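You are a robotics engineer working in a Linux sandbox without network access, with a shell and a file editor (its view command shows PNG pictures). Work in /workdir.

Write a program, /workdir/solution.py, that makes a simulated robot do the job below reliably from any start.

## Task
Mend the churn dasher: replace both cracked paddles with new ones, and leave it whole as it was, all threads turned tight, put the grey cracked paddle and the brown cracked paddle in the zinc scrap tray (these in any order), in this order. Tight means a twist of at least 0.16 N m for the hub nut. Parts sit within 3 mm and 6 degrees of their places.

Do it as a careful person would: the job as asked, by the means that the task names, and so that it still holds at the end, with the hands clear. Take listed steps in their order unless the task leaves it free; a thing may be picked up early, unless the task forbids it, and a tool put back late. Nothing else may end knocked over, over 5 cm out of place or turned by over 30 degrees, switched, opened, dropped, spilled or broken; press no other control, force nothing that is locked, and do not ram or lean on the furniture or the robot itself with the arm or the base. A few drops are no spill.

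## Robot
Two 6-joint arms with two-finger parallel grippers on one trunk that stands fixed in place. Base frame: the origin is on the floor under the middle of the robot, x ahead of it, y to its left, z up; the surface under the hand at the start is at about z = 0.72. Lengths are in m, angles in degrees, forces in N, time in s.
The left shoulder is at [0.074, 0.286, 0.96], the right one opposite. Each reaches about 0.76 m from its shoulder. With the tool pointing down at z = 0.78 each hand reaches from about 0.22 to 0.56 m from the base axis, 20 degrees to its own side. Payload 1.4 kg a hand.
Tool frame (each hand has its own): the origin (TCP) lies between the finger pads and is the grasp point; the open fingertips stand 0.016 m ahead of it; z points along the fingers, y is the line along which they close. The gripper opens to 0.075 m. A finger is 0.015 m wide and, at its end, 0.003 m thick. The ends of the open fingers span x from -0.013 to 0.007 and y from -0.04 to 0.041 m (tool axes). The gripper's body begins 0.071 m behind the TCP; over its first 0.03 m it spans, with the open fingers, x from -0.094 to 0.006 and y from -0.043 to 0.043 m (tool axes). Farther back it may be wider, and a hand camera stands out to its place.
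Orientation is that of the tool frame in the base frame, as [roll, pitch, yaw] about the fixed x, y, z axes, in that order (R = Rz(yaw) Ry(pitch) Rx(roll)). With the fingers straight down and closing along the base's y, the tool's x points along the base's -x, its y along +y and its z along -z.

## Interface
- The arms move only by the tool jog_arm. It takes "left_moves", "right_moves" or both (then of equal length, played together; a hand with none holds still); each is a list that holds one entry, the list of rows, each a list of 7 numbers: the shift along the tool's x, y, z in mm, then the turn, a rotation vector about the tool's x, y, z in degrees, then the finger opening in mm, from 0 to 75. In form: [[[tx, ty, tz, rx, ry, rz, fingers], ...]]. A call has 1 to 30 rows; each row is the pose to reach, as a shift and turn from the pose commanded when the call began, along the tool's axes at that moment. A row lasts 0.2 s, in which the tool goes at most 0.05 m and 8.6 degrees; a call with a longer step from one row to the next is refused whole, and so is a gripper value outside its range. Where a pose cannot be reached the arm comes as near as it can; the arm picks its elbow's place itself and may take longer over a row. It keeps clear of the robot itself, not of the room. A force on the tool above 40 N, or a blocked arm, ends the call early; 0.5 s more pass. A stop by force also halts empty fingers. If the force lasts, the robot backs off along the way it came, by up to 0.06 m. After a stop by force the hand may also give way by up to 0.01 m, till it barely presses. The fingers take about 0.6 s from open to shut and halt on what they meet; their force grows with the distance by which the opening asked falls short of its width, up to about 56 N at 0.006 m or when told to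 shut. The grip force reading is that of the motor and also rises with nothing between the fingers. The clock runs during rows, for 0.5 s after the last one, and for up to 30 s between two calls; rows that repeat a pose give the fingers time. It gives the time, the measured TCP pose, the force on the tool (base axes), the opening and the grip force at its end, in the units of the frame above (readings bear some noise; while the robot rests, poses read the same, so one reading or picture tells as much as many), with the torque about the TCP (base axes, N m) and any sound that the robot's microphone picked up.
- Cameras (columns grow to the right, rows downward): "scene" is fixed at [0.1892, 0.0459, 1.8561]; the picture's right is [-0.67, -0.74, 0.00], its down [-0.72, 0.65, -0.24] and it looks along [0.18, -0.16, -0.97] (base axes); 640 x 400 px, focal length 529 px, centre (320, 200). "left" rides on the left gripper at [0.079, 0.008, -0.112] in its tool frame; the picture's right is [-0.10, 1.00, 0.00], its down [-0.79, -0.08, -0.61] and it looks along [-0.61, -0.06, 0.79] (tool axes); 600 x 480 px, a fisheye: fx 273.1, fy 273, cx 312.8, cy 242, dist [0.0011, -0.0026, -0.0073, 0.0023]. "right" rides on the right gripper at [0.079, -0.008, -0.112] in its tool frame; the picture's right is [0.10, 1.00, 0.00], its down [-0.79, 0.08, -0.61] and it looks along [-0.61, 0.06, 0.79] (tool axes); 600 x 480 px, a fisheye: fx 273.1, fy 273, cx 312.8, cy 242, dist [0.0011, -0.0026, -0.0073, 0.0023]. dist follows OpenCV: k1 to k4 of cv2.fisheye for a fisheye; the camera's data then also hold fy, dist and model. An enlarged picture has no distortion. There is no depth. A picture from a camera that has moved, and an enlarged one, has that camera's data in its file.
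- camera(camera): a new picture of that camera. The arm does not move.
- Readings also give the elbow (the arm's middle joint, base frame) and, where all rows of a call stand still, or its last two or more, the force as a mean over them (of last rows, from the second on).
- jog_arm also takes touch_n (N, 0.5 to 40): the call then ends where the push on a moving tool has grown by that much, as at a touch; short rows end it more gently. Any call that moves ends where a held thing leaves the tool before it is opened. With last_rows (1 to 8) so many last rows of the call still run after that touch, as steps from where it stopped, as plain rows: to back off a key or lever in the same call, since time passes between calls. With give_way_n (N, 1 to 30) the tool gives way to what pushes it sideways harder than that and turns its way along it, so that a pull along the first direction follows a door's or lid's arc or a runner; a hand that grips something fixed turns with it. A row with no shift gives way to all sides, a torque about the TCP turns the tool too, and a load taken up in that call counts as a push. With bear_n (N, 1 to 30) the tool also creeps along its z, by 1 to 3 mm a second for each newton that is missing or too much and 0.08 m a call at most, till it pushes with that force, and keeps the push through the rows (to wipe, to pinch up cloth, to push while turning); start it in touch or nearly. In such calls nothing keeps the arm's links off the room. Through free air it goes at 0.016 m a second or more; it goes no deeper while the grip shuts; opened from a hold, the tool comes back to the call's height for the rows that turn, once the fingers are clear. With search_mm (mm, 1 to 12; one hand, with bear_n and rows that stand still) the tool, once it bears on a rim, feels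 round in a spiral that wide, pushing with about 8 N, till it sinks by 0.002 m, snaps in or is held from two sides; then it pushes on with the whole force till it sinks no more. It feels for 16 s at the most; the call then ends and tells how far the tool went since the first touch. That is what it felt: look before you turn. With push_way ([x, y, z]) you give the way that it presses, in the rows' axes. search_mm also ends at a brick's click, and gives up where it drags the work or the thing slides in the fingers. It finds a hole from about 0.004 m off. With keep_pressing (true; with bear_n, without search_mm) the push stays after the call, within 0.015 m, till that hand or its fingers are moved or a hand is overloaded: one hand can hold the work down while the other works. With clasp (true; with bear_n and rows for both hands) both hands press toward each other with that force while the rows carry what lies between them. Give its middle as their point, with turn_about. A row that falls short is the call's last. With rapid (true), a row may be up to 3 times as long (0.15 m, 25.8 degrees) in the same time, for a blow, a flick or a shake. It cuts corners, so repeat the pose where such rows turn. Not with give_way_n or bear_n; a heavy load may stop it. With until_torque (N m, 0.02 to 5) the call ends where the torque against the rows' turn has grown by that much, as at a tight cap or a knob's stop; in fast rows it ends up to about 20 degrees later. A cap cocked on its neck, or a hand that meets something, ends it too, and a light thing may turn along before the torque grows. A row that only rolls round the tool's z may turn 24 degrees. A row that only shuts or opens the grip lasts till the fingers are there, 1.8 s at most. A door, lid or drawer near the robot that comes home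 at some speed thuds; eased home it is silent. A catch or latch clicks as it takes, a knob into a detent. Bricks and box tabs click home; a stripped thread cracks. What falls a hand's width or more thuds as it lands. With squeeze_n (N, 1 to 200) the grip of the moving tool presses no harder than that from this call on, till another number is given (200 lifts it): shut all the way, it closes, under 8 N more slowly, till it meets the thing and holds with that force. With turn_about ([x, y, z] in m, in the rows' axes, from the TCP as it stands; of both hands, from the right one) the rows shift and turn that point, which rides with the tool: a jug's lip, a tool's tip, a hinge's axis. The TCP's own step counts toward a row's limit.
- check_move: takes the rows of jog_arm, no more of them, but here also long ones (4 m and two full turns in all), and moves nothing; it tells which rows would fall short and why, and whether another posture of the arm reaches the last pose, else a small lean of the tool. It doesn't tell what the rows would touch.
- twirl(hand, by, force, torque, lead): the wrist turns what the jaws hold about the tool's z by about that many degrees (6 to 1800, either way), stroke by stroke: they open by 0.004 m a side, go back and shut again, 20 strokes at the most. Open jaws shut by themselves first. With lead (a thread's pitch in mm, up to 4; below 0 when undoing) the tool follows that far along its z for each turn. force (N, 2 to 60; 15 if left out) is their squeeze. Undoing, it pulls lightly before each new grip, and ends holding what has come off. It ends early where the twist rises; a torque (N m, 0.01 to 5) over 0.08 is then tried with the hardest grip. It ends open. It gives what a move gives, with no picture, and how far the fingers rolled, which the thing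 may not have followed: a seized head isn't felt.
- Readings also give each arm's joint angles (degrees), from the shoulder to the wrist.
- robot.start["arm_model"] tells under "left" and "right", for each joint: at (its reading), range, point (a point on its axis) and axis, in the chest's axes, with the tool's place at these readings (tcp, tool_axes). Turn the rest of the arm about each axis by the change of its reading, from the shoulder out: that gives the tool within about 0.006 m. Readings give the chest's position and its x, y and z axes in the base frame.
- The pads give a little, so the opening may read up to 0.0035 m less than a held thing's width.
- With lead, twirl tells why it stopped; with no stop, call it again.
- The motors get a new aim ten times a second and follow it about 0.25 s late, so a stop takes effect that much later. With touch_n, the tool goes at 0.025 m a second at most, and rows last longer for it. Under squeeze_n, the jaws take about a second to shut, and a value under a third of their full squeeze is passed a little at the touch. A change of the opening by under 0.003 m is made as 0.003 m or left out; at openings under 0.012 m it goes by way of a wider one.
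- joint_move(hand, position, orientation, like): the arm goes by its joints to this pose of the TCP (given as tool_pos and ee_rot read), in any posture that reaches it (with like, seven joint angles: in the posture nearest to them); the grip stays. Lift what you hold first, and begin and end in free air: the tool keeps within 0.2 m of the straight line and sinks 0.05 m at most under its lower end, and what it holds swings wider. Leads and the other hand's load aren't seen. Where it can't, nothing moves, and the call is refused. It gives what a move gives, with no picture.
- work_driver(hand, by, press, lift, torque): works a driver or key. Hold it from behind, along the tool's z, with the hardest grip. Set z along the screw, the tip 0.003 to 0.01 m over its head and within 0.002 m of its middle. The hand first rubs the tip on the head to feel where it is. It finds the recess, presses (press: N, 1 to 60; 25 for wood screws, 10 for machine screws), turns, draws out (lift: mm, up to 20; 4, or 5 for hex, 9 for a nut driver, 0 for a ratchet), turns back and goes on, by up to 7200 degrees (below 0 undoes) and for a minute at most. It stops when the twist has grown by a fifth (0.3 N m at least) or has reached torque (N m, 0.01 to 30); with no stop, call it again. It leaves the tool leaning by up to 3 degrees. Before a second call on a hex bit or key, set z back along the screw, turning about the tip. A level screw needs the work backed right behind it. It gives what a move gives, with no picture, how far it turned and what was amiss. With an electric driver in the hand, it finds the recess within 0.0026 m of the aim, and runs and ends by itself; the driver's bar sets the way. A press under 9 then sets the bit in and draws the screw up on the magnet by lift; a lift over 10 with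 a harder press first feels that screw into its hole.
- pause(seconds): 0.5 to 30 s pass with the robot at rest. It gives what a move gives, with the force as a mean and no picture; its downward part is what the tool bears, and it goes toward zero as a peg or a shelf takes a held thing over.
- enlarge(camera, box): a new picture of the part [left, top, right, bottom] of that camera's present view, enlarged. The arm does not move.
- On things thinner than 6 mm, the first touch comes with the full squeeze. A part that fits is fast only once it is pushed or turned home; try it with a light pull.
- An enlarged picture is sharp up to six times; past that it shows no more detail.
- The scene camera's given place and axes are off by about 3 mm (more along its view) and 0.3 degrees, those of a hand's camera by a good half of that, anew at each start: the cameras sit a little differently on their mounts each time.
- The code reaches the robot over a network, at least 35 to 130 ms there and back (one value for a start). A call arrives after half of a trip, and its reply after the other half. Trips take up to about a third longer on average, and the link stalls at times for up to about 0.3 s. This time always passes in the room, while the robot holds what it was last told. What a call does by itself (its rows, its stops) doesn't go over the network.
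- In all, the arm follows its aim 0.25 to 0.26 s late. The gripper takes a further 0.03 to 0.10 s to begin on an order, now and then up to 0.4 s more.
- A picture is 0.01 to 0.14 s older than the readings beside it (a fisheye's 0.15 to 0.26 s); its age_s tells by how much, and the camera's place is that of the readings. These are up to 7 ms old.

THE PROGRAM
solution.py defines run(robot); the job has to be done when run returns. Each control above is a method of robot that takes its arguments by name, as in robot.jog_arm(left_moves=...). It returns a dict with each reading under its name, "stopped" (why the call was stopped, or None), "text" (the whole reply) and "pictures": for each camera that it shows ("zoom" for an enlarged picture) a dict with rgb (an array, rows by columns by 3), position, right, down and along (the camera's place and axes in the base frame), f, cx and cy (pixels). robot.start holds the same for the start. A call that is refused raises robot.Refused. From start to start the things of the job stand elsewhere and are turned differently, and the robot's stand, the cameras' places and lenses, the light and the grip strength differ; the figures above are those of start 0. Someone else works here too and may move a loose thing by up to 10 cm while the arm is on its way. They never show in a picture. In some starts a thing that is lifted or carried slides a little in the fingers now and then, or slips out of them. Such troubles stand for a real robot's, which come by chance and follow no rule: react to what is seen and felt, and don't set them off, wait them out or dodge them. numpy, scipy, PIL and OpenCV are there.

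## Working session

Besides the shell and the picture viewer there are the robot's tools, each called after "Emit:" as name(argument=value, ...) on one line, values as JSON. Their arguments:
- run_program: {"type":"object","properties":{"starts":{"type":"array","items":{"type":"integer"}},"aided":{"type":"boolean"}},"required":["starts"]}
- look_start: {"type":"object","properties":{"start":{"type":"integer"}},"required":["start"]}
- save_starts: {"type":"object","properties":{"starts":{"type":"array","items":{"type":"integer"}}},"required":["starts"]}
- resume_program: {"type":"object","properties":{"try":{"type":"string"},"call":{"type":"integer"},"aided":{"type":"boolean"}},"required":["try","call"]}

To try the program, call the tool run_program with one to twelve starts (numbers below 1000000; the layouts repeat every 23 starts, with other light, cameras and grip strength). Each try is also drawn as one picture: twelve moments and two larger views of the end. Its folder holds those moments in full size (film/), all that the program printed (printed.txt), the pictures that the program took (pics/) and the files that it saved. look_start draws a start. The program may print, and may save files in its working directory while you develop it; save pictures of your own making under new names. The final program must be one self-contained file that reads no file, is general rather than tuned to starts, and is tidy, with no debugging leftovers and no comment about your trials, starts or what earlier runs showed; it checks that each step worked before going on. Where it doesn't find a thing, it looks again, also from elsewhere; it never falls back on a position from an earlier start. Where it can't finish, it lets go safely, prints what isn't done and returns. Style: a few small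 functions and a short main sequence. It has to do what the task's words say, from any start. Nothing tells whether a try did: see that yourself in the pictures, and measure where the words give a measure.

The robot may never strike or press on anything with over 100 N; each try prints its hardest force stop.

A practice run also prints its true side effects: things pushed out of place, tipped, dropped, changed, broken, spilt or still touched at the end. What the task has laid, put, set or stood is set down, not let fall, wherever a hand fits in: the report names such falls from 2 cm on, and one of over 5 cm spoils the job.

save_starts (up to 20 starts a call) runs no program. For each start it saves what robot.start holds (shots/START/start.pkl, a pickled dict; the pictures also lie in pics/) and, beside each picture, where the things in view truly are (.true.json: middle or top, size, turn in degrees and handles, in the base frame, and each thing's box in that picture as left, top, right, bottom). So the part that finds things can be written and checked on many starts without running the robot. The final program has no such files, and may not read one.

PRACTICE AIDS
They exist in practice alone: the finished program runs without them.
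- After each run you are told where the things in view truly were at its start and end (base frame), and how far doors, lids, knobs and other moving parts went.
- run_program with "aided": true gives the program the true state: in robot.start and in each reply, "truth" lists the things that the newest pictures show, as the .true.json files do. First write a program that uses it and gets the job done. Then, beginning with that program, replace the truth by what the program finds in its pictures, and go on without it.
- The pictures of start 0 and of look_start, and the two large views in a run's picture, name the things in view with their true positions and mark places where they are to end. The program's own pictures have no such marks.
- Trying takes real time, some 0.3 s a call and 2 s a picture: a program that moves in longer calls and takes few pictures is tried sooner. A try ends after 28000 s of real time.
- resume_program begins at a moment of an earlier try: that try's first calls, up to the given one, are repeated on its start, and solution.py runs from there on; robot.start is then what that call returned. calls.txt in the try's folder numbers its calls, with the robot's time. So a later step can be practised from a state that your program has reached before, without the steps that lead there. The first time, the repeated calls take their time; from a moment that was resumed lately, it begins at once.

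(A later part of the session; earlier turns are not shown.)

```bash
cd /workdir/dev && sed -n 465,975p ../solution.py
```

```text
# ---------------------------------------------------------------- arms

SIDES = ("right", "left")
UPPER_ARM, FOREARM, WRIST, TOOL = 0.264, 0.2522, 0.0741, np.array([0.044, 0.0, 0.166])
LIMITS = np.array([(-140, 140), (-88, 118), (14, 161), (-74, 102), (-88, 88), (-118, 118)])
# for each joint: its play, the lead that its friction takes, and how fast that lead builds up
BACKLASH = np.array([0.18, 0.04, 0.02, 0.04, 0.08, 0.07])
FRICTION = np.array([0.43, 0.85, 0.65, 0.46, 0.58, 0.47])
ONSET = np.array([8, 10, 6, 1.5, 5, 2.5])
# balls (x, y, z, radius) that stand for a finger, the rest of the hand and the forearm
FINGER_BALLS = np.array([(x, thickness / 2, z, thickness / 2) for z, back, thickness in [
    (0.004, -0.008, 0.004), (-0.005, -0.014, 0.0055), (-0.014, -0.02, 0.007), (-0.024, -0.03, 0.0105),
    (-0.034, -0.04, 0.014), (-0.046, -0.0575, 0.017), (-0.058, -0.075, 0.02)]
    for x in (0.005 - thickness / 2, back)])
HAND_BALLS = np.array(
    [(x, y, -0.076, 0.006) for x in (-0.09, -0.044, 0.002) for y in (-0.04, 0.04)]
    + [(-0.044, 0, -0.12, 0.055), (-0.044, 0, -0.175, 0.05), (0.035, 0, -0.13, 0.018), (0.082, 0, -0.12, 0.03)])
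FOREARM_BALLS = np.array([(0, 0, 0, 0.055), (0, 0, -0.07, 0.05)])
FINGER = solid([(0.007, -0.0005, 0.017), (-0.003, -0.0005, 0.017), (0.007, 0.004, 0.017),
                (0.008, -0.0005, -0.07), (0.008, 0.02, -0.06), (-0.08, 0, -0.07), (-0.08, 0.012, -0.07)])
Sight = namedtuple("Sight", "anchor joints seen covariance")


def hand_balls(opening):
    finger = FINGER_BALLS + (0, opening / 2000, 0, 0)
    return np.r_[finger, finger * (1, -1, 1, 1), HAND_BALLS]


def hover(hand):
    """The pose from which a hand sees what it is about to grasp, or has let go."""
    return shift(z=0.04) @ hand @ shift(z=-0.02)


def forearm_pose(joints):
    """The pose of the forearm's end in the shoulder's frame."""
    yaw, shoulder, elbow = np.moveaxis(joints, -1, 0)[:3]
    upper_arm = turn("z", yaw) @ shift(0.02) @ turn("y", shoulder) @ shift(z=UPPER_ARM)
    return upper_arm @ turn("y", elbow) @ shift(z=FOREARM)


def tool_pose(joints):
    wrist, side, roll = np.moveaxis(joints, -1, 0)[3:]
    return forearm_pose(joints) @ turn("y", wrist) @ shift(z=WRIST) @ turn("x", side) @ turn("z", roll) @ shift(*TOOL)


def joint_angles(pose):
    """The inverse of tool_pose."""
    x, y, z = np.moveaxis(pose[..., :3, 3] - pose[..., :3, :3] @ TOOL, -1, 0)
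    yaw = np.arctan2(y, x)
    axes = turn("z", -np.degrees(yaw)) @ pose
    pitch = np.arctan2(axes[..., 0, 2], axes[..., 2, 2]) % (2 * np.pi)
    out, up = np.hypot(x, y) - 0.02 - WRIST * np.sin(pitch), z - WRIST * np.cos(pitch)
    cos = (out ** 2 + up ** 2 - UPPER_ARM ** 2 - FOREARM ** 2) / (2 * UPPER_ARM * FOREARM)
    elbow = np.arccos(cos.clip(-1, 1))
    shoulder = np.arctan2(out, up) - np.arctan2(FOREARM * np.sin(elbow), UPPER_ARM + FOREARM * cos)
    return np.degrees(np.stack([
        yaw, shoulder, elbow, pitch - shoulder - elbow, -np.arcsin(axes[..., 1, 2].clip(-1, 1)),
        np.arctan2(axes[..., 1, 0], axes[..., 1, 1])], -1))


def tool_slopes(joints):
    """The tool's motion in its own frame for each joint's turn and each motion of the shoulder."""
    back = inv(tool_pose(joints))
    return np.c_[to_vector(back @ tool_pose(joints + np.degrees(1e-4) * np.eye(6))).T / 1e-4, adjoint(back)]


def paced(path, rows):
    """Samples a path of joint angles whose pieces take so many rows each, easing in and out."""
    along = np.r_[0, np.cumsum(rows + 1e-6)]
    parts = np.linspace(0, 1, int(1.3 * along[-1]) + 2)[1:]
    parts = (parts - 0.3 * np.sin(2 * np.pi * parts) / (2 * np.pi)) * along[-1]
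    return np.transpose([np.interp(parts, along, column) for column in path.T])


class Arm:
    """One arm. Its poses are true ones: readings corrected by the calibration."""

    def __init__(self, robot, side, state, adrift):
        self.robot, self.side, self.state = robot, side, state
        self.adrift = adrift  # the sides whose commanded pose is known only roughly, as both are after a stop
        sign = 1 if side == "left" else -1
        self.lens = robot.start["pictures"][side]
        self.given_shoulder = self.shoulder = shift(0.06, 0.3 * sign, 0.96)
        self.given_mount = self.mount = inv(self.read()) @ picture_pose(self.lens)
        self.offsets, self.sights = np.zeros(6), []
        self.home = hand_pose((0.24, 0.5 * sign, 0.98), 180 + 30 * sign, 0)
        self.command, self.bias = self.motors, np.zeros(6)  # bias: what the joints lag by even in free air
        self.opening, self.holds, self.still = 75, None, True

    def reading(self, name):
        return np.array(self.state[f"{self.side}_{name}"], float)

    def read(self):
        pose = shift(*self.reading("tool_pos"))
        pose[:3, :3] = Rotation.from_euler("xyz", self.reading("ee_rot"), degrees=True).as_matrix()
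        return pose

    @property
    def motors(self):
        return joint_angles(inv(self.given_shoulder) @ self.read())

    @property
    def joints(self):
        motors = self.motors
        return motors - (0.7 * (self.command - self.bias - motors)).clip(-BACKLASH, BACKLASH)

    @property
    def pose(self):
        return self.forward(self.joints)

    def forward(self, joints):
        return self.shoulder @ tool_pose(joints + self.offsets)

    def inverse(self, pose):
        return joint_angles(inv(self.shoulder) @ pose) - self.offsets

    def margin(self, pose):
        """How far the joints stay from their limits; below 0 the pose is out of reach."""
        low, high = LIMITS[:, 0] - self.offsets.clip(None, 0), LIMITS[:, 1] - self.offsets.clip(0)
        joints = self.inverse(pose)
        return np.minimum(joints - low, high - joints).min(-1)

    def bearing(self, point):
        """The heading from a point toward this arm's shoulder."""
        x, y = self.shoulder[:2, 3] - point[:2]
        return np.degrees(np.arctan2(y, x))

    def calibrate(self, anchor, seen, covariance):
        """Refits the joints' offsets, the shoulder and the camera's mount to all sights of standing things."""
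        self.sights.append(Sight(anchor, self.joints, seen, covariance))
        anchors = list(dict.fromkeys(id(sight.anchor) for sight in self.sights))
        deviations = np.r_[np.radians([0.7, 0.8, 0.8, 3, 2.5, 4]), 0.012, 0.007, 0.005, np.radians([0.4, 0.6, 0.1]),
                           [0.0015] * 3, np.radians([0.25] * 3), [0.05, 0.05, 0.3] * len(anchors)]
        tip = np.zeros((3, len(deviations)))  # the readings are best in the middle of the work space
        tip[:, :12] = tool_slopes(joint_angles(hand_pose((0.36, 0, -0.16), 180, 0)))[:3] / 0.002
        stiffness, sag = np.diag(deviations ** -2.0) + tip.T @ tip, np.zeros(len(deviations))
        sag[[1, 10]] = np.radians([1.1, -1])  # the upper arm droops, which a tilt of the shoulder offsets
        values = sag
        for _ in range(3):
            information, pull = stiffness.copy(), stiffness @ (sag - values)
            for sight in self.sights:
                in_tool = self.given_mount @ to_pose(values[12:18]) @ sight.seen
                joints, first = sight.joints + np.degrees(values[:6]), 18 + 3 * anchors.index(id(sight.anchor))
                x, y, yaw = values[first:first + 3]
                slopes = np.zeros((6, len(values)))
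                slopes[:, :18] = np.c_[adjoint(inv(in_tool)) @ tool_slopes(joints), adjoint(inv(sight.seen))]
                slopes[[0, 1, 5], range(first, first + 3)] = -1
                pose = self.given_shoulder @ to_pose(values[6:12]) @ tool_pose(joints) @ in_tool
                gap = to_vector(inv(pose) @ sight.anchor @ to_pose((x, y, 0, 0, 0, yaw)))
                weighted = slopes.T @ inv(sight.covariance + seen_from(inv(in_tool), spread(0.0006, 0.25)))
                information, pull = information + weighted @ slopes, pull + weighted @ gap
            values = values + solve(information, pull)
        self.offsets, self.shoulder = np.degrees(values[:6]), self.given_shoulder @ to_pose(values[6:12])
        self.mount = self.given_mount @ to_pose(values[12:18])

    def view(self, points, cover):
        """An enlarged picture from the hand's camera that shows these points."""
        if not self.still:
            self.state.update(self.robot.pause(seconds=0.5))
            self.still = True
        pose = self.pose @ self.mount
        rays = moved(inv(pose), points)
        off_axis = norm(rays[:, :2], axis=1)[:, None] + 1e-9
        angles = np.arctan2(off_axis, rays[:, 2:]).clip(0, 0.8)
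        pixels = rays[:, :2] / off_axis * angles * self.lens["f"] + (self.lens["cx"], self.lens["cy"])
        picture = enlarged(self.robot, self.side, pixels)
        finger = put(shift(y=self.reading("opening") / 2), FINGER)
        fingers = join(finger, put(np.diag([1.0, -1, 1, 1]), finger))
        return View(picture, pose, join(put(self.pose, fingers), *cover))

    def note(self, reply, aim):
        """Takes in the reply to a move; tells whether the move was stopped or fell short."""
        self.state.update(reply)
        stopped = reply["stopped"] or "out of reach" in reply["text"]
        self.command, self.still = self.motors + self.bias if stopped else aim, False
        self.adrift.update(SIDES if stopped else ())
        return stopped

    def play(self, aims, opening=None, **options):
        """Commands these joint angles, a row each; tells whether the move ended early."""
        if opening not in (None, self.opening):
            self.opening, aims = opening, np.r_[[self.command], aims]
        for first in range(0, len(aims), 30):
            steps = to_vector(inv(tool_pose(self.command)) @ tool_pose(aims[first:first + 30]))
            rows = [step + [self.opening] for step in (steps * np.repeat([1e3, 180 / np.pi], 3)).tolist()]
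            reply = self.robot.jog_arm(**{f"{self.side}_moves": [rows]}, **options)
            stopped = self.note(reply, aims[first + len(rows) - 1])
            if self.holds and self.reading("opening") < self.holds / 2:
                self.holds = None
                raise Trouble(f"a part slipped out of the {self.side} hand")
            if stopped:
                return True
        return False

    def follow(self, joints, opening=None, **options):
        """Runs through these joint angles, a row each, leading each joint by what its friction takes."""
        leads = [(self.command - self.bias - self.joints).clip(-FRICTION, FRICTION)]
        for step in np.diff(joints, axis=0, prepend=[self.joints]):
            leads.append((leads[-1] + ONSET * step).clip(-FRICTION, FRICTION))
        return self.play(joints + self.bias + leads[1:], opening, **options)

    def learn(self, pose):
        """Takes note of how far a move through free air has ended from its aim."""
        if self.side not in self.adrift and alike(self.pose, pose, 0.008, 5):
            self.bias = (self.bias + (0.4 * (self.inverse(pose) - self.joints)).clip(-0.3, 0.3)).clip(-1, 1)

    def push(self, pose, speed=0.06, **options):
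        """Aims straight at a pose, whatever the hand bears against."""
        if self.margin(pose) < -2:
            raise Trouble(f"the {self.side} arm cannot reach {pose[:3, 3].round(3)}")
        start = self.pose
        way, (distance, angle) = to_vector(inv(start) @ pose), apart(start, pose)
        path = self.inverse(start @ [to_pose(part * way) for part in np.linspace(0, 1, 21)])
        rows = (abs(np.diff(path, axis=0)).max(1) / (80 * speed)).clip(max(distance / (0.2 * speed), angle / 4) / 20)
        return self.follow(paced(path, rows), **options)

    def move(self, pose, speed=0.06, within=0.003, tries=2):
        """Goes straight to a pose and makes up for what the soft joints leave."""
        for _ in range(tries):
            if self.push(pose, speed):
                raise Trouble(f"the {self.side} hand met something")
            self.learn(pose)
            if alike(self.pose, pose, within, 1000 * within):
                return

    def descend(self, pose):
        """Lowers the hand to a pose in stages; tells whether it got there."""
        for stage, speed in zip(shift(z=[0.036, 0.018, 0]) @ pose, (0.06, 0.06, 0.025)):
            self.move(stage, speed, 0.002)
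            if self.pose[2, 3] > stage[2, 3] + 0.006:
                return False
        return True

    def sweep(self, path, opening=None, pace=15, **options):
        """Runs along a finely sampled path of joint angles, each joint by `pace` a row at most."""
        poses = self.forward(path)
        distances, angles = apart(poses[:-1], poses[1:])
        rows = np.max([distances / 0.04, angles / 22, (abs(np.diff(path, axis=0)) / pace).max(1)], axis=0)
        return self.follow(paced(path, rows), opening, rapid=True, **options)

    def back_off(self):
        """Draws the hand straight up and then back, as far as it reaches."""
        for ways in shift(z=[0.03, 0.02, 0.01]) @ self.pose, hover(self.pose)[None]:
            for way in ways[self.margin(ways) > 0][:1]:
                self.push(way, 0.08)

    def fingers(self, opening):
        """Sets the fingers and gives the opening that they reach."""
        self.holds, self.opening = None, opening
        self.play(self.command[None])
        return self.reading("opening")

    def go_home(self):
        """Sends the arm home by its joints, after which the commanded pose is known."""
        angles = Rotation.from_matrix(self.home[:3, :3]).as_euler("xyz", degrees=True)
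        reply = self.robot.joint_move(hand=self.side, position=self.home[:3, 3].tolist(),
                                      orientation=angles.tolist(), like=self.reading("joint angles").tolist())
        self.adrift.discard(self.side)
        self.note(reply, joint_angles(inv(self.given_shoulder) @ self.home))


# ---------------------------------------------------------------- the bench

LIKELY, SURE = 0.33, 0.45  # scores of a fit


class Thing:
    """Something of a kind. Its place is relative to its base: another thing, a hand or None."""

    def __init__(self, name, kind, place=None, base=None):
        self.name, self.kind, self.place, self.base = name, kind, place, base
        self.anchor, self.grasp, self.lost = None, None, place is None

    @property
    def pose(self):
        return self.base.pose @ self.place if self.base else self.place

    def attach(self, base, pose):
        self.base, self.place, self.lost = base, inv(base.pose) @ pose if base else pose, False

    def balls(self, pose=np.eye(4), scale=1):
        """Points on its first box, as balls without a radius."""
        middle, half = self.kind.boxes[0]
        steps = np.linspace(-scale, scale, 5)
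        points = np.array(list(product(steps, (-scale, scale), steps))) * half
        return np.c_[moved(pose @ middle, points), np.zeros(len(points))]


def heading(pose):
    return np.degrees(np.arctan2(pose[1, 0], pose[0, 0]))


def level(kind, pose):
    """The nearest pose in which a thing of this kind rests on the table."""
    stance = kind.stances[np.argmax(kind.stances[:, 2, :3] @ pose[2, :3])]
    return shift(*pose[:2, 3], TABLE) @ turn("z", heading(pose @ inv(stance))) @ stance


def resting_poses(thing, xs, ys):
    """The ways in which a lost thing may rest at these places."""
    half = 180 / sum(thing.kind.twins[:, 2, 2] > 0)
    yaws = np.arange(-half, half, 10) + (0 if thing.place is None else heading(thing.pose))
    return shift(z=TABLE) @ grid(xs, ys, yaws, [*thing.kind.stances, *thing.kind.leans])


def extent(shape, pose, reach):
    """Points that span a shape and the table around it."""
    around = grid((-reach, reach), (-reach, reach), 0) @ pose
    return moved(around, shape.marks[::5, 0]).reshape(-1, 3)


def clearance(poses, balls, obstacles, furniture=False):
    """How far these balls stay from the obstacles, and from the table and the robot's body, for each pose."""
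    points = moved(poses, balls[:, :3]).astype(np.float32)
    x, z = points[..., 0], points[..., 2]
    gaps = np.minimum(z - TABLE, (z - 0.92).clip(x - 0.173, x - 0.13)) if furniture else np.ones_like(x)
    for thing in obstacles:
        for pose, half in thing.kind.boxes:
            local = abs(moved(inv(thing.pose @ pose).astype(np.float32), points))
            outside = np.maximum(local[..., 0] - half[0], local[..., 1] - half[1])
            gaps = np.minimum(gaps, np.maximum(outside, local[..., 2] - half[2]))
    return (gaps - balls[:, 3]).min(-1)


def arm_clearance(arm, hands, balls, obstacles):
    forearms = arm.shoulder @ forearm_pose(arm.inverse(hands) + arm.offsets)
    return np.minimum(clearance(hands, balls, obstacles, True), clearance(forearms, FOREARM_BALLS, obstacles))


class Bench:
    """What stands on the table, and how to see it and to move among it."""

    def __init__(self, robot):
        self.robot, state, self.adrift = robot, dict(robot.start), set(SIDES)
        self.arms = [Arm(robot, side, state, self.adrift) for side in SIDES]
        self.hub, self.rest = Thing("dasher", HUB), Thing("paddle rest", REST)
        self.tray, self.nut = Thing("scrap tray", TRAY), Thing("hub nut", NUT, NUT_SEAT, self.hub)
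        self.fitted = [Thing("paddle", PADDLE, slot, self.hub) for slot in HUB_SLOTS]
        self.new = [Thing("new paddle", PADDLE, slot, self.rest) for slot in REST_SLOTS]
        self.things = [self.hub, self.tray, self.rest, self.nut, *self.fitted, *self.new]
        self.cracked, self.slots = [], []
        self.setbacks = []  # for each failed attempt, the poses of the hands

    def parts(self, base):
        return [thing for thing in self.things if thing.base is base and not thing.lost]

    def others(self, *skip):
        return [thing for thing in self.things if thing not in skip and thing.base not in skip
                and not thing.lost and not getattr(thing.base, "lost", False)]

    def shape(self, thing):
        """A thing together with its parts; what lies loose in the tray only hides it."""
        parts = [put(part.place, part.kind.shape) for part in self.parts(thing)]
        return join(thing.kind.shape, *(map(blank, parts) if thing is self.tray else parts))

    def cover(self, thing):
        return [put(other.pose, blank(other.kind.shape)) for other in self.others(thing)]

    def balls(self, arm, opening):
        return np.concatenate([hand_balls(opening)] + [part.balls(part.place) for part in self.parts(arm)])

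    def withdraw(self, arms):
        for arm in arms:
            if not alike(arm.pose, arm.home, 0.04, 20):
                self.swing(arm, arm.home)
            if arm.side in self.adrift:
                arm.go_home()

    def swing(self, arm, pose, opening=None):
        """Takes a hand to a pose on the lowest arc that keeps clear."""
        balls = self.balls(arm, max(opening or 0, 1000 * arm.reading("opening")))
        start, goal, parts = arm.joints, arm.inverse(pose), np.linspace(0, 1, 60)
        arch, across = 1 - (2 * parts - 1) ** 4, parts ** 2 * (3 - 2 * parts)
        tips, lifts = np.array(list(product(range(0, 45, 6), (0, 0.03, 0.06, 0.1)))).T
        tipped = start + np.outer(across, goal - start) - np.outer(tips, arch)[..., None] * np.eye(6)[1]
        poses = shift(z=np.outer(lifts, arch)) @ arm.forward(tipped)
        paths, gaps = arm.inverse(poses), arm_clearance(arm, poses, balls, self.others(arm))
        unfit = (arm.margin(poses[:, 3:-3]).min(1) < 4) | (abs(paths - tipped).max((1, 2)) > 40)
        risks = ((1 - gaps / 0.035).clip(0) ** 3 + 20 * (1 - gaps / 0.009).clip(0)).sum(1)
        if arm.sweep(paths[np.argmin(risks + tips / 40 + 5 * lifts + 1e6 * unfit)], opening):
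            raise Trouble(f"the {arm.side} arm met something")
        arm.learn(pose)

    def travel(self, arm, pose, opening=None):
        """Takes a hand to a pose, with the other arm out of the way."""
        if arm.margin(pose) < 0:
            raise Trouble(f"the {arm.side} arm cannot reach {pose[:3, 3].round(3)}")
        self.withdraw(other for other in self.arms if other is not arm or arm.side in self.adrift)
        self.swing(arm, pose, opening)

    def overlook(self, arm, point, side=0):
        """Brings a hand's camera over a point, turned by `side` from the arm's own direction."""
        side += 20 * np.sin(2.4 * len(self.setbacks))  # after a setback it looks from elsewhere
        for back, lean in product((0, 0.05, 0.1, 0.2), (15, 25, 35, 50, 0)):
            pose = hand_pose(point, arm.bearing(point) + side, lean) @ shift(z=-back)
            if arm.margin(pose) > 7 and arm_clearance(arm, pose, self.balls(arm, 75), self.others(arm)) > 0.025:
                return self.travel(arm, pose, None if arm.holds else 75)
        raise Trouble(f"the {arm.side} hand cannot get a view of {point.round(3)}")

    def look(self, arm, thing, reach=0.02):
        """Finds a thing near where it is thought to be and gives the view; else the thing is lost."""
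        shape, pose, middle = self.shape(thing), thing.pose, shift(*thing.pose[:3, 3])
        standing, doubt = thing in (self.hub, self.rest), [0] if arm.sights else [0, -4, 4, -8, 8]
        tilts = arm.pose @ turn("x", doubt)[:, None, None] @ turn("y", doubt)[:, None] @ inv(arm.pose)
        guesses = tilts @ middle @ turn("z", (0, -8, 8)) @ inv(middle) @ pose
        view = arm.view(extent(shape, pose, reach), self.cover(thing))
        prior = seen_from(inv(pose) @ arm.pose, spread(0.0015, 0.7) if arm.sights else spread(0.004, 3.5))
        prior += upright(pose, (reach / 2, reach / 2, 0.001), (0.5, 0.5, 5))
        fit = view.locate(shape, guesses.reshape(-1, 4, 4), prior, reach)
        if fit.score < (SURE if standing else LIKELY):
            thing.lost = True
            raise Trouble(f"the {thing.name} is not where it was")
        seen = inv(view.pose) @ fit.pose
        if standing:
            if thing.anchor is None or len(arm.sights) > 2 and not alike(pose, fit.pose, 0.01, 5):
                thing.anchor = level(thing.kind, fit.pose)
            arm.calibrate(thing.anchor, seen, fit.covariance)
        view.pose = arm.pose @ arm.mount
        if thing.base is not self.hub:
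            thing.attach(thing.base, view.pose @ seen)
        return view

    def gauge(self, arm, part, seat):
        """Measures how far a part stands above its seat on the hub."""
        shape, pose = part.kind.shape, self.hub.pose @ seat
        view = arm.view(np.r_[extent(shape, pose, 0), extent(shape, shift(z=0.02) @ pose, 0)], self.cover(part))
        prior = spread((0.0007, 0.0007, 0.015), 1)
        fit = best(view.fit(shape, start, pose, prior) for start in pose @ shift(z=np.arange(0, 0.02, 0.0027)))
        if fit.score < 0.25:
            part.lost = True
            raise Trouble(f"the {part.name} is not on the dasher")
        height = (inv(pose) @ fit.pose)[2, 3]
        part.base, part.place = self.hub, shift(z=max(height, 0)) @ seat
        return height

    def inspect(self, arm, part):
        """Measures how a held part lies, as it may have slid down and swung; tells whether it was seen."""
        view = arm.view(extent(part.kind.shape, part.pose, 0.005), [])
        shape, pose = part.kind.shape, part.pose
        prior = seen_from(inv(part.place), spread((0.004, 0.0015, 0.004), (1, 2, 1))) + upright(pose, 0.007 * UP, 0)
        swung = arm.pose @ turn("y", np.arange(-15, 16, 3)) @ part.place
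        slid = (shift(z=np.arange(-0.018, 0.007, 0.003))[:, None] @ swung).reshape(-1, 4, 4)
        starts = [*shift(z=(0, -0.003, -0.006, -0.009)) @ pose, arm.pose @ inv(part.grasp.pose)]
        fits = view.fits(shape, starts + view.search(shape, slid, 0.01, 10), prior)
        fit = best(fits) if best(fits).score > fits[0].score + 0.04 else fits[0]
        if fit.score > LIKELY:
            part.attach(arm, fit.pose)
        return fit.score > LIKELY

    def from_above(self, points, cover):
        """An enlarged picture from the scene camera that shows these points."""
        lens = self.robot.start["pictures"]["scene"]
        rays = moved(inv(picture_pose(lens)), points)
        picture = enlarged(self.robot, "scene", rays[:, :2] / rays[:, 2:] * lens["f"] + (lens["cx"], lens["cy"]))
        return View(picture, picture_pose(picture), join(FINGER, *cover))

    def outlooks(self, thing):
        """Ever more ways to view the table, with the places in each where a lost thing may be."""
        last = (shift(0.45) if thing.place is None else thing.pose)[:2, 3].clip((0.28, -0.45), (0.56, 0.45))
        spots = sorted(product((0.32, 0.52), (-0.4, -0.2, 0, 0.2, 0.4)), key=lambda spot: norm(spot - last))
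        for k, ((x, y), side) in enumerate([(last, 0), (last, 50), (last, -50)] + [(spot, 0) for spot in spots]):
            if k == (1 if thing.kind.grasps else 0):
                self.withdraw(self.arms)
                yield self.from_above, np.arange(0.29, 0.75, 0.11), np.arange(-0.55, 0.6, 0.11)
            arm = self.arms[int(y > 0)]
            self.overlook(arm, np.array([x, y, TABLE + 0.2]), side)
            yield arm.view, *np.add.outer((x, y), np.linspace(-0.16, 0.16, 5))

    def vacant(self, thing, pose):
        """Whether a thing can be at a pose, for no other thing is known to be there."""
        others = self.others(thing)
        if any(other.kind is thing.kind and apart(other.pose, pose)[0] < 0.025 for other in others):
            return False
        return clearance(pose, thing.balls(scale=0.7), others) > -0.004

    def candidates(self, thing, view, places, reach, keep, *starts):
        """Fits of a lost thing near these places, the best first."""
        shape, fits = self.shape(thing), []
        view.wary, view.vacant = True, lambda pose: self.vacant(thing, pose)
        for start in [*starts, *view.search(shape, places, reach, keep)]:
            slack = 1.5 + apart(start, level(thing.kind, start))[1] / 3
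            fits.append(view.fit(shape, start, start, upright(start, (0.01, 0.01, slack / 700), (slack, slack, 8))))
        return sorted((fit for fit in fits if view.vacant(fit.pose)), key=lambda fit: -fit.score)

    def verify(self, thing, camera, guess):
        """The pose of a lost thing if an enlarged picture shows it near a guess, else None."""
        kind, shape = thing.kind, self.shape(thing)
        view = camera(extent(shape, guess, 0.02), self.cover(thing))
        fits = self.candidates(thing, view, resting_poses(thing, *guess[:2, 3]), 0.025, 4, guess)
        if not fits:
            return None
        fit = view.tilted(shape, view.tilted(shape, fits[0])) if kind.leans else fits[0]
        if fit.score < (SURE if kind.grasps else LIKELY) or not view.vacant(fit.pose):
            return None
        flat = level(kind, fit.pose)
        return flat if alike(flat, fit.pose, 0.008, 6) else fit.pose

    def find(self, thing):
        """Searches the table for a thing, and checks the likeliest places in each view."""
        for camera, xs, ys in self.outlooks(thing):
            places = resting_poses(thing, xs, ys)
            view = camera(places[:, :3, 3], self.cover(thing))
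            for guess in self.candidates(thing, view, places, 0.55 * (xs[1] - xs[0]), 8)[:3]:
                pose = self.verify(thing, camera, guess.pose)
                if pose is not None:
                    thing.anchor = None
                    return thing.attach(None, pose)
        raise Trouble(f"the {thing.name} is nowhere to be seen")
```

```bash
cd /workdir/dev && sed -n 975,1420p ../solution.py
```

```text
# ---------------------------------------------------------------- planning grasps

Leg = namedtuple("Leg", "arm grasp twin goals worth last")


def rise(bench, part, base):
    """How far a part has to be raised to come free of a base."""
    return 0.11 if base is bench.hub and part.kind is PADDLE else 0.05


def ease(bench, arm, part, grasp, poses, lift):
    """How comfortably, from 0 to 1, a hand can take or leave a part at these poses; less where it has failed."""
    hands = poses @ grasp.pose
    result = (arm.margin(hands) - 7) / 15
    for way in (lambda hand: shift(z=lift) @ hand, hover):
        some = result > 0
        result[some] = np.minimum(result[some], (arm.margin(way(hands[some])) - 5) / 10)
    balls, obstacles = hand_balls(grasp.opening), bench.others(part)
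    for way, least in (hands, 0), (hover(hands), 0.009):
        some = result > 0
        result[some] = np.minimum(result[some], (arm_clearance(arm, way[some], balls, obstacles) - least) / 0.008)
    result = result.clip(0, 1) * (1 - grasp.cost)
    for setback in bench.setbacks:
        result[alike(hands, setback[arm], 0.075, 15)] *= 0.4
    return result


def free_spots(bench, part, aside):
    """Poses on the table with room around them, and how good each is: best neither far out nor at its edge."""
    spots = shift(z=TABLE) @ grid(np.arange(0.305, 0.6, 0.035), np.arange(-0.455, 0.46, 0.035),
                                  np.arange(0, 360, 30), part.kind.stances[:3])
    room = clearance(spots, part.balls()[::2], bench.others(part))
    worth = ((room - 0.025) / 0.05).clip(0, 1) * (1 - 2 * abs(spots[:, 0, 3] - 0.38))
    if aside:
        worth *= (0.3 + 2.5 * abs(spots[:, 1, 3])).clip(0, 1)
    return spots[worth > 0], worth[worth > 0]


def plan(bench, part, base, goals, worth, aside=False):
    """The first leg of the best way to one of the goals; each further grasp quarters a way's value."""
    holds = list(product(bench.arms, part.kind.grasps))
    if part.base in bench.arms:
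        firsts = [(part.base, part.grasp._replace(pose=inv(part.place)), np.eye(4), 1)]
    else:
        twins, lift = part.kind.twins, rise(bench, part, part.base)
        eases = [ease(bench, arm, part, grasp, part.pose @ twins, lift) for arm, grasp in holds]
        firsts = [(*hold, twins[each.argmax()], each.max()) for hold, each in zip(holds, eases) if each.any()]
    lift, leg, value = rise(bench, part, base), None, 0
    for depth in range(4):
        values = [first * (ease(bench, arm, part, grasp, goals, lift) * worth).max(initial=0)
                  for arm, grasp, _, first in firsts]
        if max(values, default=0) / 4 ** depth > value and (depth or not aside):
            leg, value = Leg(*firsts[np.argmax(values)][:3], goals, worth, depth == 0), max(values) / 4 ** depth
        if value > 0.1 / 4 ** depth:
            break
        onward = [(ease(bench, arm, part, grasp, goals, lift) * worth).max(initial=0) for arm, grasp in holds]
        goals, worth = free_spots(bench, part, aside)
        lift = rise(bench, part, None)
        worth = worth * np.max([then * ease(bench, arm, part, grasp, goals, lift)
                                for (arm, grasp), then in zip(holds, onward) if then > 0] or [0], axis=0)
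        goals, worth = goals[worth > 0], worth[worth > 0]
    if not leg:
        raise Trouble(f"no hand can move the {part.name} to its place")
    return leg


def choose(bench, part, leg, base):
    """The goal that suits the way the part is held best, a near one before a far one."""
    grasp = leg.grasp._replace(pose=inv(part.place))
    values = ease(bench, leg.arm, part, grasp, leg.goals, rise(bench, part, base)) * leg.worth
    distances, angles = apart(part.pose, leg.goals)
    if values.max(initial=0) <= 0:
        raise Trouble(f"the {part.name} is held the wrong way")
    return leg.goals[np.argmax(values / (1 + distances + angles / 900))]


# ---------------------------------------------------------------- moving parts

def confirm(bench, arm, thing):
    """Looks at a thing and at what carries it; whichever is not there counts as lost."""
    if thing.base and thing.base is not bench.tray:
        confirm(bench, arm, thing.base)
    bench.look(arm, thing, 0.005 if thing.base in (bench.hub, bench.rest) else 0.02)


def take(arm, part, pose, grasp):
    """Notes that a part is held: the fingers have centred it, but it may lie off within their plane."""
    slip = to_vector(inv(arm.pose) @ pose @ grasp.pose) * (1, 0, 1, 0, 1, 0)
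    part.attach(arm, arm.pose @ to_pose(slip) @ inv(grasp.pose))
    part.grasp, arm.holds = grasp, arm.reading("opening")


def release(arm, part, base):
    part.attach(base, part.pose)
    arm.push(arm.pose)
    arm.fingers(part.grasp.opening)
    arm.back_off()


def pick(bench, part, leg):
    arm, grasp, base, before = leg.arm, leg.grasp, part.base, part.pose
    bench.travel(arm, hover(before @ leg.twin @ grasp.pose), grasp.opening)
    confirm(bench, arm, part)
    if not alike(before, part.pose, 0.012, 12):
        raise Trouble(f"the {part.name} has been moved")
    pose = part.pose @ leg.twin
    if not arm.descend(pose @ grasp.pose) or abs(arm.fingers(0) - grasp.width) > 0.005:
        arm.fingers(grasp.opening)
        arm.back_off()
        raise Trouble(f"the fingers missed the {part.name}")
    take(arm, part, pose, grasp)
    if arm.push(shift(z=rise(bench, part, base)) @ arm.pose):
        release(arm, part, base)
        raise Trouble(f"the {part.name} does not come free")
    if not bench.inspect(arm, part) and not base:
        arm.push(pose @ grasp.pose)
        release(arm, part, None)
        part.lost = True
        raise Trouble(f"the {part.name} was gripped in the wrong place")


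def set_down(bench, part, leg, base):
    """Puts a held part on the table or into the tray."""
    arm, goal = leg.arm, choose(bench, part, leg, base)
    bench.travel(arm, shift(z=rise(bench, part, base)) @ goal @ inv(part.place))
    bench.inspect(arm, part)
    if base:
        place = inv(base.pose) @ goal
        confirm(bench, arm, base)
        goal = level(base.kind, base.pose) @ place
    arm.move(shift(z=0.03 if base else 0.012) @ goal @ inv(part.place), tries=1)
    arm.push(shift(z=-0.007) @ goal @ inv(part.place), 0.04)
    if (part.pose - goal)[2, 3] > 0.018:
        arm.back_off()
        raise Trouble(f"the {part.name} does not go down")
    release(arm, part, base)
    part.attach(base, shift(*(part.pose - goal)[:2, 3]) @ goal)
    confirm(bench, arm, part)


def set_aside(bench, part):
    set_down(bench, part, Leg(part.base, part.grasp, None, *free_spots(bench, part, False), False), None)


def enter(arm, part, mouth, depth):
    """Dabs a part onto a mouth, each time where that is likeliest to be, till it has sunk in."""
    hand, steps = mouth @ inv(part.place), np.linspace(-0.004, 0.004, 17)
    spots = np.array(list(product(steps, steps)))
    odds = np.exp(-(norm(spots, axis=1) / 0.0025) ** 2)
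    for _ in range(16):
        spot = spots[odds.argmax()]
        arm.move(shift(*spot, 0.005) @ hand, 0.03, 0.0012)
        arm.push(shift(*spot, -0.008) @ hand, 0.03)
        *spot, height = (part.pose - mouth)[:3, 3]
        if height < -0.004:
            arm.push(shift(*spot, -depth - 0.007) @ hand, 0.04)
            if (part.pose - mouth)[2, 3] < 0.003 - depth:
                return True
        odds *= 1 - 0.85 * np.exp(-(norm(spots - spot, axis=1) / 0.0012) ** 2)
    return False


def press_home(arm, part, home):
    """Pushes a held part down, ever harder; tells whether it has come near its home."""
    for extra in 0.005, 0.012, 0.02:
        height = (part.pose - home)[2, 3]
        if height > 0.002:
            arm.push(shift(z=-height - extra) @ arm.pose, touch_n=10 + 600 * extra)
    return (part.pose - home)[2, 3] < 0.012


def mate(bench, part, leg):
    """Lowers a held part into its slot or onto the stud; tells whether it has gone home."""
    arm, hub = leg.arm, bench.hub
    seat = inv(hub.pose) @ choose(bench, part, leg, hub)
    mouth, home = (0.0903, 0) if part.kind is PADDLE else (STUD_TOP - HUB_TOP, THREAD)
    bench.travel(arm, hub.pose @ shift(z=mouth + 0.02) @ seat @ inv(part.place))
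    confirm(bench, arm, hub)
    bench.inspect(arm, part)
    top, bottom = hub.pose @ shift(z=[mouth, home]) @ seat
    if not (enter(arm, part, top, min(mouth - home, 0.013)) and press_home(arm, part, bottom)):
        arm.push(shift(z=(top - part.pose)[2, 3] + 0.03) @ arm.pose)
        set_aside(bench, part)
        raise Trouble(f"the {part.name} does not go in")
    release(arm, part, hub)
    part.place = shift(z=home) @ seat
    confirm(bench, arm, hub)
    return bench.gauge(arm, part, seat) < home + 0.002


def advance(bench, part, base, goals, worth=1, aside=False):
    """Moves a part one grasp nearer to its goals; tells whether it has arrived, or stands aside."""
    leg = plan(bench, part, base, goals, worth, aside)
    if part.base not in bench.arms:
        pick(bench, part, leg)
    if leg.last and base is bench.hub:
        return mate(bench, part, leg)
    set_down(bench, part, leg, base if leg.last else None)
    return leg.last or aside


# ---------------------------------------------------------------- the nut

def stroke_path(bench):
    """The arm, grasp and poses for a long anticlockwise stroke on the nut, and what it gains."""
    seat = bench.hub.pose @ NUT_SEAT
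    for lean, half, arm in product(range(12, 45, 6), range(90, 40, -5), bench.arms):
        yaws = arm.bearing(seat[:3, 3]) - heading(seat) + np.linspace(-half, half, 21)
        hands = seat @ turn("z", yaws) @ nut_grasp(lean)
        if arm.margin(shift(z=[[0], [0.02]]) @ hands).min() > 16:
            return arm, NUT.grasps[0]._replace(pose=nut_grasp(lean)), hands, half / 180 * NUT_PITCH
    raise Trouble("no hand can turn the nut")


def reach_nut(bench):
    """Brings open fingers around the nut in the middle of a stroke; gives the nut's height."""
    arm, _, hands, _ = stroke_path(bench)
    bench.travel(arm, hover(hands[10]), 60)
    confirm(bench, arm, bench.hub)
    height = bench.gauge(arm, bench.nut, NUT_SEAT)
    if not arm.descend(shift(z=height) @ stroke_path(bench)[2][10]):
        arm.back_off()
        raise Trouble("the fingers missed the nut")
    return height


def stroke(arm, hands, height, lift, pace=22, **options):
    """Turns the open hand back to the first pose, grips the nut there and turns it through the others."""
    back = hands[abs(arm.inverse(hands)[:, 5] - arm.joints[5]).argmin()::-1]
    arch = 0.006 * np.sin(np.linspace(0, np.pi, len(back)))
    stopped = arm.sweep(arm.inverse(shift(z=height + arch) @ back), 60, (8, 8, 8, 8, 8, 22))
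    if not stopped:
        if apart(arm.pose, shift(z=height) @ hands[0])[0] > 0.004:
            arm.move(shift(z=height) @ hands[0], tries=1)
        start, heights = arm.pose[2, 3], height + lift * np.linspace(0, 2, len(hands)).clip(0, 1)
        stopped = arm.sweep(arm.inverse(shift(z=heights) @ hands), 27, (8, 8, 8, 8, 8, pace), **options)
    if abs(arm.reading("opening") - 0.0305) > 0.002:
        arm.fingers(75)
        arm.back_off()
        raise Trouble("the fingers lost the nut")
    return arm.pose[2, 3] - start, stopped


def unscrew(bench):
    """Undoes the nut, pulling lightly on the upper half of the thread, and lifts it off the stud."""
    height = reach_nut(bench)
    arm, grasp, hands, gain = stroke_path(bench)
    for _ in range(int(1.6 * THREAD / gain)):
        risen, _ = stroke(arm, hands, height, 0.011 if height > THREAD / 2 else gain)
        if risen > 0.0055:
            arm.fingers(0)
            take(arm, bench.nut, arm.pose @ inv(grasp.pose), grasp)
            arm.push(shift(z=0.035) @ hands[-1])
            return bench.inspect(arm, bench.nut)
        height = min(THREAD, height + gain)
    raise Trouble("the nut does not come off")


def tighten(bench):
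    """Runs the nut down and tightens it, reading the twist against that of the free-running nut."""
    height, twists = reach_nut(bench), []
    arm, _, hands, gain = stroke_path(bench)
    for _ in range(int(1.8 * THREAD / gain)):
        if stroke(arm, hands[::-1], max(height, 0), -0.003, 22 if height > 0.0005 else 12, until_torque=0.25)[1]:
            break
        height -= 0.85 * gain
        twists.append(arm.reading("ft_torque")[2])
    arm.fingers(60)
    arm.back_off()
    if reach_nut(bench) > 0.0012:
        return False
    arm.fingers(0)
    pose, axis, wanted = arm.pose, shift(*bench.hub.pose[:2, 3]), np.median(twists or [0.15]) + 0.32
    for angle in range(5, 60, 3):
        if arm.reading("ft_torque")[2] < wanted:
            arm.push(axis @ turn("z", -angle) @ inv(axis) @ pose)
    tight = arm.reading("ft_torque")[2] >= wanted
    arm.fingers(60)
    arm.back_off()
    return tight


# ---------------------------------------------------------------- the steps

def study(bench, thing):
    """Looks at the dasher or the rest from several sides, which calibrates the arm beside it."""
    arm, views = bench.arms[int(thing.pose[1, 3] > 0)], []
    top = moved(thing.pose, bench.shape(thing).marks[:, 0])[:, 2].max()
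    for side in 0, -50, 50:
        bench.overlook(arm, np.r_[thing.pose[:2, 3], top + 0.05], side)
        views.append((bench.look(arm, thing, 0.03), thing.pose))
    return views


def top_colour(views, slot):
    """The colour of a fitted paddle's top edge, on a log scale."""
    top = shift(np.linspace(-0.012, 0.028, 21), 0, 0.045)
    return np.mean([np.median(view.colours(hub @ slot @ top), axis=0) for view, hub in views], axis=0)


def crack_depth(views, slot):
    """How much darker than the wood beside it a fitted paddle is between its holes, in the squarest view."""
    eyes = np.array([(inv(hub @ slot) @ view.pose)[:3, 3] for view, hub in views])
    squarest = np.argmax(abs(eyes[:, 1]) / norm(eyes, axis=1))
    view, hub = views[squarest]
    heights = np.add.outer((-0.0125, 0.0125, 0.0375), np.linspace(-0.003, 0.003, 5)).reshape(-1, 1)
    face = shift(np.linspace(-0.0015, 0.0205, 45), 0.0045 * np.sign(eyes[squarest, 1]), heights)
    light = view.colours(hub @ slot @ face).mean(2)
    beside = np.minimum(np.median(light[:, :10], axis=1), np.median(light[:, -10:], axis=1))
    return np.median(beside - light[:, 10:-10].min(1))


def pick_out_cracked(bench):
    """Tells the cracked paddles by their cracks and their dull colour; the grey one is the bluer."""
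    views = study(bench, bench.hub)
    red, green, blue = np.transpose([top_colour(views, slot) for slot in HUB_SLOTS])
    wear = np.array([crack_depth(views, slot) for slot in HUB_SLOTS]) + 0.5 * (red - 3 * green + 2 * blue)
    order = np.argsort(-wear)
    if wear[order[1]] - wear[order[2]] < 0.06 / (1 + len(bench.setbacks)):
        raise Trouble("the cracked paddles look like the sound ones")
    grey, brown = sorted(order[:2], key=lambda k: red[k] - blue[k])
    bench.cracked, bench.slots = [bench.fitted[grey], bench.fitted[brown]], HUB_SLOTS[[grey, brown]]
    bench.fitted[grey].name, bench.fitted[brown].name = "grey paddle", "brown paddle"
    return True


def check_new(bench):
    return study(bench, bench.rest)


def nut_goals(bench):
    return bench.hub.pose @ NUT_SEAT @ NUT.twins


def lies_in_tray(bench, paddle):
    outline = paddle.balls(inv(bench.tray.pose) @ paddle.pose)[:, :3]
    return paddle.base not in bench.arms and (abs(outline) < (0.102, 0.077, 0.05)).all()


def tray_goals(bench, paddle):
    """Poses for a paddle flat in the tray: best so that both lie on its floor, at worst on the other paddle."""
    places = TRAY_FLOOR @ grid(np.linspace(-0.048, 0.048, 17), np.linspace(-0.016, 0.016, 5),
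                               np.arange(0, 360, 15), PADDLE.stances[1:3])
    outlines = moved(places, paddle.balls()[:, :3])[..., :2]
    worth = ((((0.093, 0.068) - abs(outlines).max(1)).min(1) - 0.004) / 0.008).clip(0, 1)
    goals, spans, worth = bench.tray.pose @ places[worth > 0], outlines[worth > 0, :, 0], worth[worth > 0]
    there = [other for other in bench.cracked if other is not paddle and lies_in_tray(bench, other)]
    if there:
        onto = clearance(goals, paddle.balls(), there) < 0.005
        squarely = apart(goals, there[0].pose)[0] < 0.02
        goals, worth = shift(z=0.013 * onto) @ goals, worth * np.where(onto, 0.04 * squarely, 1)
    else:
        second = worth * np.max([ease(bench, arm, paddle, grasp, goals, rise(bench, paddle, bench.tray))
                                 for arm, grasp in product(bench.arms, PADDLE.grasps)], axis=0)
        gaps = spans.min(1) - spans.max(1)[:, None]
        room = ((np.maximum(gaps, gaps.T) - 0.006) / 0.014).clip(0, 1)
        worth = worth * (0.1 + 2 * (room * second).max(1)).clip(0, 1)
    return goals[worth > 0], worth[worth > 0]


def take_off_nut(bench):
    if bench.nut.base is bench.hub:
        unscrew(bench)
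    return not bench.nut.base or advance(bench, bench.nut, bench.hub, nut_goals(bench), aside=True)


def take_out(bench, k):
    paddle = bench.cracked[k]
    return not paddle.base or advance(bench, paddle, bench.tray, *tray_goals(bench, paddle), aside=True)


def fit_new(bench, k):
    return advance(bench, bench.new[k], bench.hub, bench.hub.pose @ bench.slots[k:k + 1])


def screw_on_nut(bench):
    on_stud = bench.nut.base is bench.hub and bench.nut.place[2, 3] < HUB_TOP + THREAD + 0.002
    return (on_stud or advance(bench, bench.nut, bench.hub, nut_goals(bench))) and tighten(bench)


def scrap(bench, k):
    paddle = bench.cracked[k]
    if not lies_in_tray(bench, paddle):
        advance(bench, paddle, bench.tray, *tray_goals(bench, paddle))
    return lies_in_tray(bench, paddle)


def persist(bench, step, *args):
    """Repeats a step until it reports that it is done, finding again whatever gets lost."""
    reason = "its check keeps failing"
    for _ in range(12):
        try:
            for thing in bench.things:
                if thing.base in bench.arms and not thing.base.holds:
                    thing.attach(None, thing.pose)
                    thing.lost = True
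                if thing.lost:
                    bench.find(thing)
            if step(bench, *args):
                return
        except (Trouble, bench.robot.Refused) as trouble:
            reason = trouble
            bench.setbacks.append({arm: arm.pose for arm in bench.arms})
            bench.adrift.update(SIDES)
    raise Trouble(reason)


def clear_away(bench):
    """Sets down whatever is still held and takes the hands out of the way."""
    for part in [part for arm in bench.arms if arm.holds for part in bench.parts(arm)]:
        set_aside(bench, part)
    bench.withdraw(bench.arms)


STEPS = [
    ("find the new paddles", check_new),
    ("find the cracked paddles", pick_out_cracked),
    ("take off the hub nut", take_off_nut),
    ("take out the grey paddle", take_out, 0),
    ("take out the brown paddle", take_out, 1),
    ("fit the first new paddle", fit_new, 0),
    ("fit the second new paddle", fit_new, 1),
    ("tighten the hub nut", screw_on_nut),
    ("put the brown paddle in the tray", scrap, 1),
    ("put the grey paddle in the tray", scrap, 0),
]


def run(robot):
    bench, steps = Bench(robot), list(STEPS)
    try:
        for arm in bench.arms:
            arm.go_home()
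        while steps:
            persist(bench, *steps[0][1:])
            steps.pop(0)
        print("The dasher is mended and the cracked paddles lie in the tray.")
    except (Trouble, robot.Refused) as trouble:
        print(f"Stopped, as {trouble}. Not done:", "; ".join(step[0] for step in steps))
    try:
        clear_away(bench)
    except (Trouble, robot.Refused) as trouble:
        print(f"The hands may not be clear, as {trouble}.")
```

```bash
cd /workdir && grep -n -E "open\(|pickle|imwrite|truth|\.json|np\.save|np\.load" solution.py; md5sum solution.py; cp solution.py dev/old/v11/solution_final.py; python3 -m pyflakes solution.py 2>&1 | head
```

```text
ea4261fffbe030189d8c93bfb7ed324e  solution.py
python3.13: No module named pyflakes
```

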